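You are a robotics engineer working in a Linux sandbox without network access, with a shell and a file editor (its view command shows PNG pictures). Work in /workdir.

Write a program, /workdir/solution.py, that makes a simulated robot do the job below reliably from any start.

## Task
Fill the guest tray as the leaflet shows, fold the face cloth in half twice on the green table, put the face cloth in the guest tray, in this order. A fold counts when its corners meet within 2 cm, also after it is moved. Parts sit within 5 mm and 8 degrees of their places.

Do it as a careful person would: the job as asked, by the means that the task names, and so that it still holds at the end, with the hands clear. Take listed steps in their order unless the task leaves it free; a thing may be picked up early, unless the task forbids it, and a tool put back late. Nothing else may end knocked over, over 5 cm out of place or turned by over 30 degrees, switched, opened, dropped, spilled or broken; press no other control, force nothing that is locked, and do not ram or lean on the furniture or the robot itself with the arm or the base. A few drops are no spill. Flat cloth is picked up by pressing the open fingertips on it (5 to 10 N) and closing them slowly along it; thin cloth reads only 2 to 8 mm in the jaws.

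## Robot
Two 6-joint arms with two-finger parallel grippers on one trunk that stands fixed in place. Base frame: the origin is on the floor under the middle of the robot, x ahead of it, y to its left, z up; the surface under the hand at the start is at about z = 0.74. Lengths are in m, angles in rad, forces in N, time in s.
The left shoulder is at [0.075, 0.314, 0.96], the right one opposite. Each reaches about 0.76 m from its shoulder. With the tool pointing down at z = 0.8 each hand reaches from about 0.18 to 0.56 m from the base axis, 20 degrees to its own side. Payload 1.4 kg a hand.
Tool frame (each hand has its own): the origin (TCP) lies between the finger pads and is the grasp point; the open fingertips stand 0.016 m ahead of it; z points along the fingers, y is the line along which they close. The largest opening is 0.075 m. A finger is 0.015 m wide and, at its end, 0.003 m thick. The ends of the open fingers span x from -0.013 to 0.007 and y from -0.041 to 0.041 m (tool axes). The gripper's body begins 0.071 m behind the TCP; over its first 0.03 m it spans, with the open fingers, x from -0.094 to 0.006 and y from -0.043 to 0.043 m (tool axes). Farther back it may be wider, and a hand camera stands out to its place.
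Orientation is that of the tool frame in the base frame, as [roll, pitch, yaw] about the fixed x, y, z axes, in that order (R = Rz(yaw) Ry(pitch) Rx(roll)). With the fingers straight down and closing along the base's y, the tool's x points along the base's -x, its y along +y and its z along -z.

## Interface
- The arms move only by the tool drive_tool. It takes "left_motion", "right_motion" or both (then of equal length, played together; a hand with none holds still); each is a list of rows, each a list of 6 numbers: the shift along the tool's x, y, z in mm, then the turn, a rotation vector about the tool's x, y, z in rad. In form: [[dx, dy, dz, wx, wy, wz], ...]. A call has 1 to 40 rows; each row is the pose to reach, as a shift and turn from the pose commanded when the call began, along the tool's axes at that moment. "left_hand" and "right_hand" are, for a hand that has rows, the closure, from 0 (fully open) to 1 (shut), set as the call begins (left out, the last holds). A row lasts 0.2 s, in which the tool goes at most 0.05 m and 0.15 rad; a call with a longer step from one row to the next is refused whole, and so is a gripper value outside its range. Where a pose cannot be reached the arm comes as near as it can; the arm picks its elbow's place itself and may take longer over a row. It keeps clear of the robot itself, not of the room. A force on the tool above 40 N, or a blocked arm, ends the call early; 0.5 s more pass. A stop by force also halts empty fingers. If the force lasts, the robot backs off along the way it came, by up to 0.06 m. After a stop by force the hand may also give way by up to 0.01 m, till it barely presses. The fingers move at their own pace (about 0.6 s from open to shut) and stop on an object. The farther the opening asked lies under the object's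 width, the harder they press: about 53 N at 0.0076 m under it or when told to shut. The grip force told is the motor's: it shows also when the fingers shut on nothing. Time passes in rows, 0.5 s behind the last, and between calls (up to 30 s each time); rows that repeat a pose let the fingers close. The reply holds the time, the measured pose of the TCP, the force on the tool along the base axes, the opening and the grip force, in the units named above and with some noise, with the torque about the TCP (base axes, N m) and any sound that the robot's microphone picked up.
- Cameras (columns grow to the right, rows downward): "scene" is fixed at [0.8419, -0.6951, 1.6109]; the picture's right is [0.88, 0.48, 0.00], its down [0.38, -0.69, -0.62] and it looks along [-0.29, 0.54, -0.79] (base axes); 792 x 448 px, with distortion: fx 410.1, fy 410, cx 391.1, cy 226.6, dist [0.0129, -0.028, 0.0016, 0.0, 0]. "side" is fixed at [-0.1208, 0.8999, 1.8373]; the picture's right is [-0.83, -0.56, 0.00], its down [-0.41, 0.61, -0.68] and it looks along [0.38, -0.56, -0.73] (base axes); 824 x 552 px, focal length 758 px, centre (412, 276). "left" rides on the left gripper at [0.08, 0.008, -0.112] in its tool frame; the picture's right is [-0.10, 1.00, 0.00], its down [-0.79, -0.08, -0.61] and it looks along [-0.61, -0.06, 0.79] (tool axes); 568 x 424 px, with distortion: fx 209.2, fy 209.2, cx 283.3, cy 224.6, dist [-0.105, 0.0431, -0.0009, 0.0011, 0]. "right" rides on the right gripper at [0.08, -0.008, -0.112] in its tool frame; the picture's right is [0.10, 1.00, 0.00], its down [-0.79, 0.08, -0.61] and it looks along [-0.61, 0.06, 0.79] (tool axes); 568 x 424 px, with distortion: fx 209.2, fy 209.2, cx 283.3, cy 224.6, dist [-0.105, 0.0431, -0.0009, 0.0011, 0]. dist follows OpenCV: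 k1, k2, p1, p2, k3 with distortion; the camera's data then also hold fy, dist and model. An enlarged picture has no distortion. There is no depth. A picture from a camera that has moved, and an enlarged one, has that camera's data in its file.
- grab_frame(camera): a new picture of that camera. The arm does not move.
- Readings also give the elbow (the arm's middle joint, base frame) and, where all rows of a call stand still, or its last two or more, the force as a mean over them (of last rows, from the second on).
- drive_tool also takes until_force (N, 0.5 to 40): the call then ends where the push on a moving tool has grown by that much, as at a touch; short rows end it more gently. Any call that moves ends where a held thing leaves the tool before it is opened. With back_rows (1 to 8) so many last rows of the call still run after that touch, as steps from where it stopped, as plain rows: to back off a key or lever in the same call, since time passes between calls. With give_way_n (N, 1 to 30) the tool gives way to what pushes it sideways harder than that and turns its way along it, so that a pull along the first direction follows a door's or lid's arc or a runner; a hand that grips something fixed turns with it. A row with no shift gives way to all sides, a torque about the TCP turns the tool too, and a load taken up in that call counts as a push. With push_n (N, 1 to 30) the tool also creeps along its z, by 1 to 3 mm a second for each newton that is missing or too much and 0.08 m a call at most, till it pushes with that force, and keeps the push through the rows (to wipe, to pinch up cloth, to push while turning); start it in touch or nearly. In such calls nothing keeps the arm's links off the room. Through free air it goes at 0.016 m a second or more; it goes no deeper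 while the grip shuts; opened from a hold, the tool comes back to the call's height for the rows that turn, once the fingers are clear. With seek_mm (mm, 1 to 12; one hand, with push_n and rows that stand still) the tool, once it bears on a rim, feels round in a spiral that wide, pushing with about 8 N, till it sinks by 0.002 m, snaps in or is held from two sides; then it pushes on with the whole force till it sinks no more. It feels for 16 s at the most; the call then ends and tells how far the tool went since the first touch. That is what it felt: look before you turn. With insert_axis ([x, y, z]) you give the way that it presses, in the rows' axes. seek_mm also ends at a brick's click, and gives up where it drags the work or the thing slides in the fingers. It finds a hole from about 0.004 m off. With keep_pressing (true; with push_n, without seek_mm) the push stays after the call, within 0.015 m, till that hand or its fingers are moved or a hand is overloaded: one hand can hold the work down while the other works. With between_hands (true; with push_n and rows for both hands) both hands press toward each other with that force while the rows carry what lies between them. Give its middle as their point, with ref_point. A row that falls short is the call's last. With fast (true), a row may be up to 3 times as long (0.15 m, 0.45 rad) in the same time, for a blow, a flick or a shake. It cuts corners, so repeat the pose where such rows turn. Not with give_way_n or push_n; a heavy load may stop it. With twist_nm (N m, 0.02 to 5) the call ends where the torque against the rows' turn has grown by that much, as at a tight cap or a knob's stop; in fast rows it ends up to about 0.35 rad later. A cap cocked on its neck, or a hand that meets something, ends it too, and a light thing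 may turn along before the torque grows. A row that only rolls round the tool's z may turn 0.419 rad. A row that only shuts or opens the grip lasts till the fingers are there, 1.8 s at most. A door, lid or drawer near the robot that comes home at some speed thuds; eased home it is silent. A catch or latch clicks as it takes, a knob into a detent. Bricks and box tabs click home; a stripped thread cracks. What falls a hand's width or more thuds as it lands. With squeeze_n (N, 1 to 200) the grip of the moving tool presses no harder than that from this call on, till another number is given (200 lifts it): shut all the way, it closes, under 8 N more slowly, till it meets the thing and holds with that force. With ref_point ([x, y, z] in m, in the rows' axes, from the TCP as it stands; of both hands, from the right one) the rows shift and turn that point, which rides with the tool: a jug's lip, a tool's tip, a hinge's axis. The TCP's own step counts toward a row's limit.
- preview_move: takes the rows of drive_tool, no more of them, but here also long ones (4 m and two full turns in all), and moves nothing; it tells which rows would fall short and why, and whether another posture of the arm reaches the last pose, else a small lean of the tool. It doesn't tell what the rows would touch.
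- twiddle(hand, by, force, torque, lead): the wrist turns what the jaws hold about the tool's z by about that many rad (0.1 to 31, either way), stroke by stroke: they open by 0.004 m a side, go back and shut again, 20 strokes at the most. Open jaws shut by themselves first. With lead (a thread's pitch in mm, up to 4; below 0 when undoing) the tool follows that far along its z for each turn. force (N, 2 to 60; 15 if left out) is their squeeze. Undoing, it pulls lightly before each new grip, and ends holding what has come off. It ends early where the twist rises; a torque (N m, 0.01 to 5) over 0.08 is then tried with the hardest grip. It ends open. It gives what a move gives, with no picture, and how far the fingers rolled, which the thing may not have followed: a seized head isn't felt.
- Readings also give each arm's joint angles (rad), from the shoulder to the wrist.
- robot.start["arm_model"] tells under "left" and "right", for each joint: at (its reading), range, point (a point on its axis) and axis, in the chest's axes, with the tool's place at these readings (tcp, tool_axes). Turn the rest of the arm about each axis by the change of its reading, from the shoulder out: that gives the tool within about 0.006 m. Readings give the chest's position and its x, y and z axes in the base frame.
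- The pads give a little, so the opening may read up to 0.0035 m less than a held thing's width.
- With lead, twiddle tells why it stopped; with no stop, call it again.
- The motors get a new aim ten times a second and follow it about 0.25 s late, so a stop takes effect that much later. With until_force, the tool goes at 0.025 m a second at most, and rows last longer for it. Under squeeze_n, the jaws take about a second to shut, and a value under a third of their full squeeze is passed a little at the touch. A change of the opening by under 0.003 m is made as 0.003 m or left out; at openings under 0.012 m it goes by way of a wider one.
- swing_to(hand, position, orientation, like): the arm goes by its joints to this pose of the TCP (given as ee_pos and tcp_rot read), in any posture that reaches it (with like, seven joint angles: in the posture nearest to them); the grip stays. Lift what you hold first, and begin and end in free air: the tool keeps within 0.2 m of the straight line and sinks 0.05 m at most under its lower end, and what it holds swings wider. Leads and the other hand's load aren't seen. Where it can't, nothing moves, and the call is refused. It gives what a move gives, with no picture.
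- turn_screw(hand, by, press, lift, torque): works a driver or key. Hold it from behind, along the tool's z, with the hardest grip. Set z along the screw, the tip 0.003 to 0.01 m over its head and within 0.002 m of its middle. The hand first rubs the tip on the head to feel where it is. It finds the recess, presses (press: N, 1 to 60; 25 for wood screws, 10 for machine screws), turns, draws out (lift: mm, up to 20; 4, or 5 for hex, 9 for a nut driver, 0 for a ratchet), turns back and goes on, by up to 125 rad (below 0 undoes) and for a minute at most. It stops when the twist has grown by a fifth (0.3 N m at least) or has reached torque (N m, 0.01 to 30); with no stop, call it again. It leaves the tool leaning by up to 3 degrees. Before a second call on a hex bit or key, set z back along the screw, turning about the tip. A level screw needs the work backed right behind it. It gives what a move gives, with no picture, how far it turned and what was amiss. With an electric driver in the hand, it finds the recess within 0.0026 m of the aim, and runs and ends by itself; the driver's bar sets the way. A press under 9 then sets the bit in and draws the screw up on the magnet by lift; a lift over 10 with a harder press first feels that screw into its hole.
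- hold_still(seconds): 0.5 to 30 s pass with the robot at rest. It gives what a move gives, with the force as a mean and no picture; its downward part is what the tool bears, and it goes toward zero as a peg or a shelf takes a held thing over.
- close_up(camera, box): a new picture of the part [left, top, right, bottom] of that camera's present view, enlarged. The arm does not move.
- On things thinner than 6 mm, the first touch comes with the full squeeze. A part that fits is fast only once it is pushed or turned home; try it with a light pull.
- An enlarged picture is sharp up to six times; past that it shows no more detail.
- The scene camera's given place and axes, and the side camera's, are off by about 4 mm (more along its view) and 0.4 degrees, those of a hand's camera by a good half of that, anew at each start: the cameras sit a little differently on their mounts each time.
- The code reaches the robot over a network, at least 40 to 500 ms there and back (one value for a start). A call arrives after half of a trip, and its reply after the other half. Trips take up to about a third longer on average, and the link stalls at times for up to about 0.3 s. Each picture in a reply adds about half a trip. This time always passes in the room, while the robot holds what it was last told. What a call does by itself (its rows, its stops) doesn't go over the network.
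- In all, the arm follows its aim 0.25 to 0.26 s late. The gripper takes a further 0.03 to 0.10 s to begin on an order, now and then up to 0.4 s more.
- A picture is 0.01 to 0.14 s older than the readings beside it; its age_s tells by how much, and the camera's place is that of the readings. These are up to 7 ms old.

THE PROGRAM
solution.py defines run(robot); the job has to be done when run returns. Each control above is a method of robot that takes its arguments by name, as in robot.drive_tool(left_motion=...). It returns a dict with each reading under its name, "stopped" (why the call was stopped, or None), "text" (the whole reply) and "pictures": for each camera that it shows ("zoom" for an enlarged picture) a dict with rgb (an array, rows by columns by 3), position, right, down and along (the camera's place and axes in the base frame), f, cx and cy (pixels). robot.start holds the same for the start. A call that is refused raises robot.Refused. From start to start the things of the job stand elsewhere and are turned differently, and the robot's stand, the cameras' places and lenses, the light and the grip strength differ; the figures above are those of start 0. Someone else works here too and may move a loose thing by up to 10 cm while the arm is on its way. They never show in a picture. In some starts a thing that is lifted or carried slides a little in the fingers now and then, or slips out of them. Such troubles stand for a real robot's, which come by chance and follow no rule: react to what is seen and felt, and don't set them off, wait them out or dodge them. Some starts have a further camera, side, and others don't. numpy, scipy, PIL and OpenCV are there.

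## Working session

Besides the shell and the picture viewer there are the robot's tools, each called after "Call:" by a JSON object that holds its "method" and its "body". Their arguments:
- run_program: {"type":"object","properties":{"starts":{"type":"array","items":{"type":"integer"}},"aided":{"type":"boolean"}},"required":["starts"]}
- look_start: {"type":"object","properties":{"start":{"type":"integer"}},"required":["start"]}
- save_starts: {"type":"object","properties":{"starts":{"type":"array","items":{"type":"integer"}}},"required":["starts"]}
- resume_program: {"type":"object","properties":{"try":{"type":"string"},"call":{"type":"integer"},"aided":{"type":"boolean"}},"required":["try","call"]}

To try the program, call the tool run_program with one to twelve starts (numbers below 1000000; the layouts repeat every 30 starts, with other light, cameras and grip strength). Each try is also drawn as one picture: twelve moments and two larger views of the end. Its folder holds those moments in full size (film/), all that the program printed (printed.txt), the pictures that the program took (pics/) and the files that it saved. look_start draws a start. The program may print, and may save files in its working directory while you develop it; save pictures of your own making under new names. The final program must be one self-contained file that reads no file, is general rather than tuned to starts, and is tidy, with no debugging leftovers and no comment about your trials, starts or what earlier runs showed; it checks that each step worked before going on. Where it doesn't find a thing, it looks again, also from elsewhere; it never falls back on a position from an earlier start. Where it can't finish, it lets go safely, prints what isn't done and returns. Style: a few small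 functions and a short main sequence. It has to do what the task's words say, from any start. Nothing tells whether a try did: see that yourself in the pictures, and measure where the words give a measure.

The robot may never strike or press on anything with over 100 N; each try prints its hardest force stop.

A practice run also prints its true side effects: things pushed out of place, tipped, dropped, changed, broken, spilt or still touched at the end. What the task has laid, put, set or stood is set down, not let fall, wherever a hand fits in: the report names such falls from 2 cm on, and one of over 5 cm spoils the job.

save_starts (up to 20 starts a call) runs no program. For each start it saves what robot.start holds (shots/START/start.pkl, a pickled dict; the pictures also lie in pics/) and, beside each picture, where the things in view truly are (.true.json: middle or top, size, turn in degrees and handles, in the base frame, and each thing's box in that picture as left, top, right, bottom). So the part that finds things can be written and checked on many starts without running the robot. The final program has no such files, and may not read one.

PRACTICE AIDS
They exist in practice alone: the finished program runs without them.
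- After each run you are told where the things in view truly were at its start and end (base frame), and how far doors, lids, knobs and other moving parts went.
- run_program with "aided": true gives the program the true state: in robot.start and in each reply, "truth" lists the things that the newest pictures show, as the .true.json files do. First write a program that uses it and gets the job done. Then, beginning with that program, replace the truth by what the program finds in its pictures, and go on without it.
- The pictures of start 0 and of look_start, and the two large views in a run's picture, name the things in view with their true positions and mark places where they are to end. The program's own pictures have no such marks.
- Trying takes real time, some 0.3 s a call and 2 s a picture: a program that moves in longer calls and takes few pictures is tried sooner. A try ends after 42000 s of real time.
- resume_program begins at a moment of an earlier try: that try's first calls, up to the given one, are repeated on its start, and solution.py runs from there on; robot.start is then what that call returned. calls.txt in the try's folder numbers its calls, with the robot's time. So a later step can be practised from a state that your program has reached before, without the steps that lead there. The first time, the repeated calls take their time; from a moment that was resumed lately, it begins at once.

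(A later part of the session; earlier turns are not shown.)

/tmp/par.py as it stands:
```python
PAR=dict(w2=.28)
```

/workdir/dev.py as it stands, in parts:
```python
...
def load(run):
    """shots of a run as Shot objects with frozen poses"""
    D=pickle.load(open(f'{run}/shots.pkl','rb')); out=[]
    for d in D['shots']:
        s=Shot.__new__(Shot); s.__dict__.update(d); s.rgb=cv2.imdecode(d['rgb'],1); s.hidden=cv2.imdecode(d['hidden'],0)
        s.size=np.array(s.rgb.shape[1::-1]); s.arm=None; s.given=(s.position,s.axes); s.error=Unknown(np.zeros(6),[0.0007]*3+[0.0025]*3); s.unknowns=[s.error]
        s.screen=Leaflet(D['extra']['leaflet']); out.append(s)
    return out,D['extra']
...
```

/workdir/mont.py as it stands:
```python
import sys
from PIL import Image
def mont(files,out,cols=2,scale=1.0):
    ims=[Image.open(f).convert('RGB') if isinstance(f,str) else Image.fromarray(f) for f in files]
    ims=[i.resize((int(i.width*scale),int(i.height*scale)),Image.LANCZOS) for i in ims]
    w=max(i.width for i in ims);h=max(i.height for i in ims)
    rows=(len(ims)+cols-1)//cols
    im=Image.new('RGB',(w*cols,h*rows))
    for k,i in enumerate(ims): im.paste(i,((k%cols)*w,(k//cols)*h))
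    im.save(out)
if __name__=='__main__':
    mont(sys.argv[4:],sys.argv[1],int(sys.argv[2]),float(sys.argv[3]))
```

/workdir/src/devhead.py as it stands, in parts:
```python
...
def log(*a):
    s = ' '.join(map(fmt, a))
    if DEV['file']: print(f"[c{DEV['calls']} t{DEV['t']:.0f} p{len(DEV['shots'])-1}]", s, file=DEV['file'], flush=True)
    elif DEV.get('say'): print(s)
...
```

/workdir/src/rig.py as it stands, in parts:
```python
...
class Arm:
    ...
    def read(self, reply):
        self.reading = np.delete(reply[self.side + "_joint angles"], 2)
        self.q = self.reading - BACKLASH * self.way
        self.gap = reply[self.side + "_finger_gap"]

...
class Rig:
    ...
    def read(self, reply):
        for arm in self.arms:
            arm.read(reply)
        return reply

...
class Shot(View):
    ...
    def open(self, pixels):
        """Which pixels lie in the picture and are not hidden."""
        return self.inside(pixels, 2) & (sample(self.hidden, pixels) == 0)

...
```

```bash
cd /workdir && f(){ awk -v a=$2 -v b=$3 '{c=substr($1,3)+0; if(c>=a&&c<=b) print}' runs/050_start$1/log.txt | grep -vE "miss|nudge| tray " | cut -c1-150; echo; }; f 8 62 68; f 8 100 108; f 13 180 189; f 16 62 68; f 10 60 66
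```

```text
[c62 t90 p20] locate dish 1.8735 [0.6483, 0.1608, 0.7404] [-0.0014, -0.0008, 1.0] [0.65, 0.159, 0.751]
[c62 t90 p20] locate soap 1.7588 [0.5658, 0.2329, 0.7395] [-0.0012, 0.0003, 1.0] [0.567, 0.23, 0.754]
[c62 t90 p20] locate pot 1.745 [0.3948, 0.0386, 0.7395] [-0.0006, -0.0001, 1.0] [0.397, 0.037, 0.761]
[c62 t90 p20] locate candle 1.6623 [0.4302, 0.1854, 0.7392] [-0.0017, 0.0026, 1.0] [0.433, 0.182, 0.765]
[c62 t90 p20] locate balm 1.7189 [0.5257, 0.1467, 0.7399] [-0.0012, -0.0009, 1.0] [0.527, 0.144, 0.773]
[c62 t90 p20] stock True []
[c62 t90 p20] pick dish left -1.6947 -1.2524
[c64 t115 p21] close dish 0.9155 [-1.6892, 0.5519, 1.2727] true [[3.4, -2.4, -1.6], 0]
[c66 t122 p21] gripped 0.054 [-0.0085, 0.0, 0.0235]
[c67 t124 p21]   >> stopped in row 6 (left hand): the held thing left the tool; the commanded pose is now the measured one
[c67 t124 p21] STOPPED stopped in row 6 (left hand): the held thing left the tool; the commanded pose is now the measured one []
[c68 t125 p21] TROUBLE the move was cut short

[c100 t202 p31] close dish 0.8963 [-1.0295, -1.0619, 1.1748] true [[3.7, -1.8, -1.2], 0]
[c105 t212 p31] gripped 0.0555 [-0.005, 0.0, 0.0241]
[c107 t214 p31]   >> stopped in row 1 (right hand): the held thing left the tool; the commanded pose is now the measured one
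[c107 t214 p31] STOPPED stopped in row 1 (right hand): the held thing left the tool; the commanded pose is now the measured one []
[c108 t215 p31] TROUBLE the move was cut short

[c180 t357 p44] seated candle 0.9126 [1.3433, 0.6632, -0.9772, -12.6842, 5.8866, -0.0] true offset [[1.1, 0.8], foot, 6, tilt, 0]
[c180 t357 p44] pick balm left -1.0613 -1.0587
[c183 t367 p45] close balm 0.9293 [0.1684, 0.6793, -1.3677] true [[1.9, -0.1, 0.9], 0]
[c185 t372 p45] gripped 0.0148 [-0.0025, 0.0, 0.0368]
[c186 t374 p45] relay -0.0626 [0.2988, 0.0105, 0.7768]
[c187 t376 p45]   >> stopped in row 1 (left hand): the held thing left the tool; the commanded pose is now the measured one
[c187 t376 p45] STOPPED stopped in row 1 (left hand): the held thing left the tool; the commanded pose is now the measured one []
[c188 t376 p45] TROUBLE the move was cut short

[c62 t108 p20] locate dish 1.6792 [0.4364, 0.4311, 0.7404] [-0.0015, -0.0, 1.0] [0.439, 0.436, 0.751]
[c62 t108 p20] locate soap 1.7508 [0.3309, 0.4027, 0.7407] [0.0003, -0.0, 1.0] [0.334, 0.409, 0.754]
[c62 t108 p20] locate pot 1.7414 [0.3452, 0.2745, 0.7394] [0.0, -0.001, 1.0] [0.349, 0.279, 0.761]
[c62 t108 p20] locate candle 1.4565 [0.3119, 0.1885, 0.7393] [0.0006, 0.0016, 1.0] [0.316, 0.193, 0.765]
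[c62 t108 p20] locate balm 1.6122 [0.45, 0.2665, 0.7396] [0.0008, 0.0009, 1.0] [0.453, 0.272, 0.773]
[c62 t108 p20] stock True []
[c62 t108 p20] pick dish left -1.2509 -1.2484
[c64 t134 p21] close dish 0.9704 [-0.4344, 1.0155, -1.4506] true [[3.1, 3.9, 1.1], 0]
[c66 t140 p21] gripped 0.0555 [-0.005, 0.0, 0.0243]
[c67 t143 p21]   >> stopped in row 5 (left hand): the held thing left the tool; the commanded pose is now the measured one
[c67 t143 p21] STOPPED stopped in row 5 (left hand): the held thing left the tool; the commanded pose is now the measured one []
[c68 t144 p21] TROUBLE the move was cut short

[c61 t83 p19] coarse 0.5824
[c61 t83 p19] coarse 0.749
[c61 t83 p19] calibration 0.7692
[c61 t83 p19] calibration 0.7999
[c62 t83 p20] locate dish 1.6222 [0.5735, 0.3493, 0.7403] [0.0001, -0.0018, 1.0] [0.576, 0.349, 0.751]
[c62 t83 p20] locate soap 1.6219 [0.5667, 0.2642, 0.74] [-0.0006, 0.0006, 1.0] [0.569, 0.264, 0.754]
[c62 t83 p20] locate pot 1.63 [0.3719, 0.3396, 0.74] [-0.0003, -0.0, 1.0] [0.374, 0.339, 0.761]
[c62 t83 p20] locate candle 1.4462 [0.3082, 0.1626, 0.7393] [0.002, 0.0029, 1.0] [0.311, 0.162, 0.765]
[c62 t83 p20] locate balm 1.6806 [0.4828, 0.2248, 0.7399] [0.0001, -0.0003, 1.0] [0.485, 0.225, 0.773]
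[c62 t83 p20] stock True []
[c62 t83 p20] pick dish left -1.3154 -1.2429
[c64 t108 p21] close dish 1.0 [-1.2533, 0.1365, 0.713] true [[3.7, -0.4, -1.0], 0]
[c66 t117 p21] gripped 0.0002 [-0.0005, 0.0, 0.0219]
[c66 t117 p21] TROUBLE the dish is not in the fingers
```

```bash
cd /workdir && f(){ awk -v a=$2 -v b=$3 '{c=substr($1,3)+0; if(c>=a&&c<=b) print}' runs/050_start$1/log.txt | grep -vE "miss|nudge| tray " | cut -c1-150; echo; }; f 13 189 215 | head -5; f 20 200 323 | grep -E "pick|gripped|above|sunk|TROUB|seated|load" | cut -c7-130 | head -40
```

```text
[c204 t403 p52] locate balm 1.2957 [0.3582, 0.3091, 0.7394] [0.0002, 0.0024, 1.0] [0.36, 0.309, 0.773]
[c204 t403 p52] stock True []
[c204 t403 p52] pick balm left -1.0603 -1.0577
[c206 t408 p53] close balm 0.9495 [0.5073, 0.4427, -0.3303] true [[1.2, -0.6, 1.0], 0]
[c208 t413 p53] gripped 0.0152 [-0.0041, 0.0, 0.0363]
t397 p47] pick balm right -0.006 -1.0035
t413 p48] gripped 0.0151 [-0.003, 0.0, 0.0364]
t418 p49] load balm 0.963 [-0.301, -0.2348, 1.1983, -1.794, 11.1257, -0.0] true [[4.7, -1.3, -0.9], 0]
t420 p50] load balm 0.963 [-0.0586, -0.2767, -0.1113, 0.9701, 1.8507, -0.0] true [[5.6, -2.5, 0.0], 1]
t424 p50] above [-1.2367, -0.0901, 4.7838] true offset [[-2.3, -0.6], foot, 22, tilt, 1]
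t426 p50] sunk [2.1616, 0.5147, -0.6105] true offset [[1.7, 0.4], foot, 18, tilt, 2]
t428 p51] load balm 0.963 [-0.0431, -0.1762, 0.1686, 0.1579, -3.3578, 0.0] true [[4.6, -0.9, -0.8], 1]
t432 p51] above [-1.785, -0.0757, 1.7367] true offset [[-0.9, -0.6], foot, 19, tilt, 1]
t434 p51] sunk [5.8685, 1.943, -0.0308] true offset [[7.1, 1.4], foot, 17, tilt, 3]
t436 p52] load balm 0.963 [-0.0565, -0.3196, 0.0893, -2.138, -2.2633, 0.0] true [[5.8, -0.7, -0.8], 0]
t440 p52] above [-1.5792, -0.0943, 10.1017] true offset [[-1.1, -1.6], foot, 27, tilt, 0]
t443 p52] sunk [-5.031, -0.206, -1.029] true offset [[-4.1, -0.6], foot, 18, tilt, 1]
t445 p53] load balm 0.9259 [-0.0353, -0.2265, 0.1013, -3.6417, 1.8663, 0.0] true [[5.2, -1.1, -0.8], 1]
t449 p53] above [-0.6929, -1.6783, 1.544] true offset [[-1.1, -2.6], foot, 19, tilt, 0]
t451 p53] sunk [1.7994, -1.2646, -1.0292] true offset [[0.9, -1.6], foot, 17, tilt, 1]
t453 p54] load balm 0.9259 [-0.1174, -0.2117, 0.1174, -1.2913, 0.1268, -0.0] true [[5.7, -0.1, -0.7], 0]
t455 p54] above [1.4668, -0.1915, 3.1964] true offset [[3.0, -1.6], foot, 20, tilt, 1]
t457 p54] sunk [4.7436, 0.4101, -0.2139] true offset [[5.0, -0.6], foot, 18, tilt, 2]
t459 p55] load balm 0.963 [0.1196, -0.2357, -0.1313, -0.3953, 0.0066, 0.0] true [[4.8, -1.0, -0.0], 1]
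t463 p55] above [1.3145, 2.2294, 6.0202] true offset [[1.0, 1.4], foot, 24, tilt, 1]
t465 p55] sunk [1.8056, 1.9457, -0.1848] true offset [[2.0, 1.4], foot, 18, tilt, 1]
t465 p55] TROUBLE the balm does not go into its place
t499 p63] load balm 0.8889 [-0.0923, -0.249, 0.1818, 1.7502, -4.1048, -0.0] true [[5.8, -1.4, -0.3], 2]
t501 p64] load balm 0.963 [0.0269, -0.2689, -0.1043, 0.8999, 1.8021, 0.0] true [[5.7, -1.1, -0.5], 1]
t505 p64] above [2.4911, 0.9832, 2.9209] true offset [[1.9, 0.4], foot, 20, tilt, 1]
t507 p64] sunk [5.2999, 1.4981, -0.1252] true offset [[4.9, 0.4], foot, 18, tilt, 2]
t509 p65] load balm 0.9615 [-0.0104, -0.3154, 0.1509, 2.7967, -6.043, -0.0] true [[5.3, -1.2, -0.8], 1]
t513 p65] above [-5.1346, -0.7285, 0.6236] true offset [[-5.0, -1.6], foot, 18, tilt, 1]
t515 p65] sunk [0.2017, -0.0286, -0.5595] true offset [[0.0, -0.6], foot, 16, tilt, 7]
t517 p66] load balm 0.9355 [-0.0831, -0.1808, 1.1353, -6.4915, 137.3714, -0.0] true [[5.7, -1.3, -1.5], 8]
t520 p66] above [2.7319, -0.1615, 6.0816] true offset [[4.2, -0.6], foot, 21, tilt, 7]
t522 p66] sunk [3.9761, 0.0417, 0.6407] true offset [[5.2, -0.6], foot, 17, tilt, 7]
t524 p67] load balm 0.9655 [0.2829, -0.2874, 0.0166, -0.5968, -9.9891, -0.0] true [[5.8, -1.1, -1.1], 2]
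t528 p67] above [1.2844, -1.2582, 7.8701] true offset [[1.0, -1.6], foot, 25, tilt, 1]
t530 p67] sunk [3.3803, -1.1512, -0.7026] true offset [[4.0, -1.6], foot, 17, tilt, 2]
t532 p68] load balm 0.9655 [-0.1063, -0.265, 0.1089, -0.6376, -4.4609, -0.0] true [[5.3, -1.3, -1.0], 1]
t534 p68] above [0.9382, -0.2519, 5.5063] true offset [[1.1, -0.6], foot, 22, tilt, 1]
t536 p68] sunk [3.5705, 0.2301, -0.1642] true offset [[5.1, 0.4], foot, 18, tilt, 2]
t538 p69] load balm 0.9333 [-0.0857, -0.2685, 0.0456, -1.227, -0.8546, -0.0] true [[5.3, -0.6, -1.6], 1]
t540 p69] above [-0.3458, 1.3386, 6.3783] true offset [[0.0, -0.6], foot, 24, tilt, 1]
```

```bash
cd /workdir && awk '{t=substr($2,2)+0; if(t>=420&&t<=458) print}' runs/050_start20/log.txt | grep -E "miss|nudge|sunk" | cut -c7-150 | sed 's/\.0\b//g' | head -30; python3 - <<'E'
exec(open('/workdir/dev.py').read())
S,X=load('runs/050_start20'); print(S[50].q, X)
import re
for f in sorted(glob.glob('runs/050_*/log.txt')):
    n=0; o=[]
    for l in open(f):
        if ' above ' in l: n+=1
        if ' seated ' in l and n: o.append((l.split()[4],n)); n=0
    print(f[5:16],o)
E
```

```text
t420 p50] miss [-2.2227, 3.3105, -0]
t422 p50] nudge [0, 0, 0, 6.5, -22, 0] [0, 0, 9, 13, -22, 3] [1, 1, 1, -1, -1, 1] [-4.9, -1.3, 6.5, -2, -2
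t422 p50] miss [4.192, 0.7022, -0]
t423 p50] nudge [0, 0, 0, -17.6, 0, 0] [0, 0, 0, -13, 0, 2] [1, 1, 1, -1, 1, 1] [-4.9, -1.3, -2.5, -2, -2,
t423 p50] miss [1.1359, 0.041, -0]
t424 p50] nudge [0, 0, 0, -4.6, 0, 0] [0, 3, 0, -1, -2, 0] [1, 1, 1, 1, 1, 1] [-4.9, -1.3, -2.5, 2.6, -2, -4
t426 p50] sunk [2.1616, 0.5147, -0.6105] true offset [[1.7, 0.4], foot, 18, tilt, 2]
t428 p51] miss [1.0857, 0.7988, -0]
t430 p51] nudge [0, 0, 0, -5, -3.5, 0] [0, 0, 0, -12, -5, -2] [1, 1, 1, 1, -1, 1] [3.7, -5.7, -11.6, -3, -2.
t430 p51] miss [-1.5823, -0.4662, -0]
t431 p51] nudge [0, 0, 0, 6.8, 0, 0] [0, 0, 0, 1, 0, 0] [1, 1, 1, -1, 1, 1] [3.7, -5.7, -11.6, -2, -3.5, 0.4
t431 p51] miss [-1.3466, -0.4209, -0]
t432 p51] nudge [0, 0, 0, 5.8, 0, 0] [0, 0, 0, 12, 0, 0] [1, 1, 1, 1, 1, 1] [3.7, -5.7, -11.6, 3.8, -3.5, 0.4]
t434 p51] sunk [5.8685, 1.943, -0.0308] true offset [[7.1, 1.4], foot, 17, tilt, 3]
t436 p52] miss [1.4039, -1.1983, -0]
t438 p52] miss [-1.4099, 0.2895, -0]
t439 p52] nudge [0, 0, 0, 5.5, -3.3, 0] [0, 0, 0, 1, -2, 0] [1, 1, 1, 1, 1, 1] [1.1, 10.5, 8.8, -2.8, -3, 3.2]
t439 p52] miss [-1.1118, 0.0099, -0]
t440 p52] nudge [0, 0, 0, 4.5, 0, 0] [0, 0, 0, 5, 0, -2] [1, 1, 1, 1, 1, 1] [1.1, 10.5, 8.8, 1.6, -1.7, 3.2]
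t443 p52] sunk [-5.031, -0.206, -1.029] true offset [[-4.1, -0.6], foot, 18, tilt, 1]
t445 p53] miss [0.1307, -1.7673, -0]
t447 p53] nudge [0, 0, 0, 0, 10.6, 0] [0, 0, 0, -2, 10, -2] [1, 1, 1, 1, -1, 1] [1, -1.8, -2.2, -3.3, -2, 
t447 p53] miss [-0.6535, -0.1475, -0]
t448 p53] nudge [0, 0, 0, 2.8, 0, 0] [0, 0, 16, 1, 4, 0] [1, 1, 1, -1, 1, 1] [1, -1.8, -2.2, -2, -1.4, -3.
t448 p53] miss [4.2426, 1.4805, -0]
t449 p53] nudge [0, 0, 0, -18.4, -4.1, 0] [0, 0, 0, -15, -3, 0] [1, 1, 1, -1, -1, 1] [1, -1.8, -18.2, -2, -2
t451 p53] sunk [1.7994, -1.2646, -1.0292] true offset [[0.9, -1.6], foot, 17, tilt, 1]
t453 p54] miss [3.4479, 0.1074, -0]
t455 p54] nudge [0, 0, 0, -14.1, 3.1, 0] [0, 0, 0, -15, 6, 7] [1, 1, 1, 1, -1, 1] [0.1, -3.8, -8.5, -3, -2, 
t455 p54] miss [-0.2738, 0.1018, -0]
[0.1805 0.9875 1.0747 1.0125 1.562  0.1998] {'table': array([0.655 , 0.1014, 0.002 ]), 'tray': array([ 0.5061, -0.1369,  3.23  ]), 'leaflet': array([ 0.855 , -0.0387,  0.0161])}
050_start10 [('dish', 1), ('soap', 1), ('pot', 1), ('candle', 1), ('balm', 3)]
050_start12 [('dish', 1), ('soap', 1), ('pot', 1), ('candle', 3), ('balm', 6)]
050_start13 [('dish', 1), ('soap', 1), ('pot', 1), ('candle', 1), ('balm', 1)]
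050_start14 [('dish', 1), ('soap', 1)]
050_start15 [('dish', 1), ('soap', 1), ('pot', 1), ('candle', 1), ('balm', 1)]
050_start16 [('dish', 1), ('soap', 1), ('pot', 1), ('candle', 2), ('balm', 1)]
050_start20 [('dish', 2), ('soap', 1), ('pot', 1), ('candle', 1), ('balm', 13)]
050_start28 [('dish', 1), ('soap', 1), ('pot', 2), ('candle', 1), ('balm', 1)]
050_start6/ [('dish', 2), ('soap', 1), ('pot', 1), ('candle', 1), ('balm', 1)]
050_start7/ [('dish', 1), ('soap', 1), ('pot', 2), ('candle', 1), ('balm', 1)]
050_start8/ [('dish', 1), ('soap', 1), ('pot', 1), ('candle', 2), ('balm', 1)]
050_start9/ [('dish', 5), ('soap', 1), ('pot', 1), ('candle', 1), ('balm', 2)]
```

```bash
cd /workdir && wc -l src/*.py && cat src/ORDER && cat mass.sh mk.sh par.sh
```

```text
    53 src/cam.py
    33 src/corners.py
    90 src/devhead.py
    63 src/edge0.py
   147 src/fit.py
   139 src/fold.py
   188 src/handle.py
    82 src/kin.py
   130 src/outline.py
   152 src/parts.py
   361 src/rig.py
   188 src/scene.py
   147 src/spread.py
   315 src/stow.py
    58 src/survey.py
   134 src/things.py
  2280 total
kin cam rig fit things parts survey scene stow outline handle spread corners fold
#!/bin/bash
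# mass.sh mN "k=v" : full-run dev build with PAR
cd /workdir; echo "PAR=dict($2)" > /tmp/par.py; ./mk.sh /tmp/par.py exp/$1.py
#!/bin/bash
# mk.sh exp/file.py : dev build
cd /workdir; (for f in $(cat src/ORDER); do cat src/$f.py; done; cat src/devhead.py; cat "$@") > solution.py; python3 -m py_compile solution.py; date
grep -oE "^(def|class) \w+" solution.py | sort | uniq -d | sed 's/^/DUPLICATE /' >&2
#!/bin/bash
# par.sh cN state "dict(...)"
cd /workdir; echo "PAR=dict($3)" > /tmp/par.py; ./mkr.sh "/tmp/par.py exp/h.py exp/$1.py" $2 >/dev/null
```

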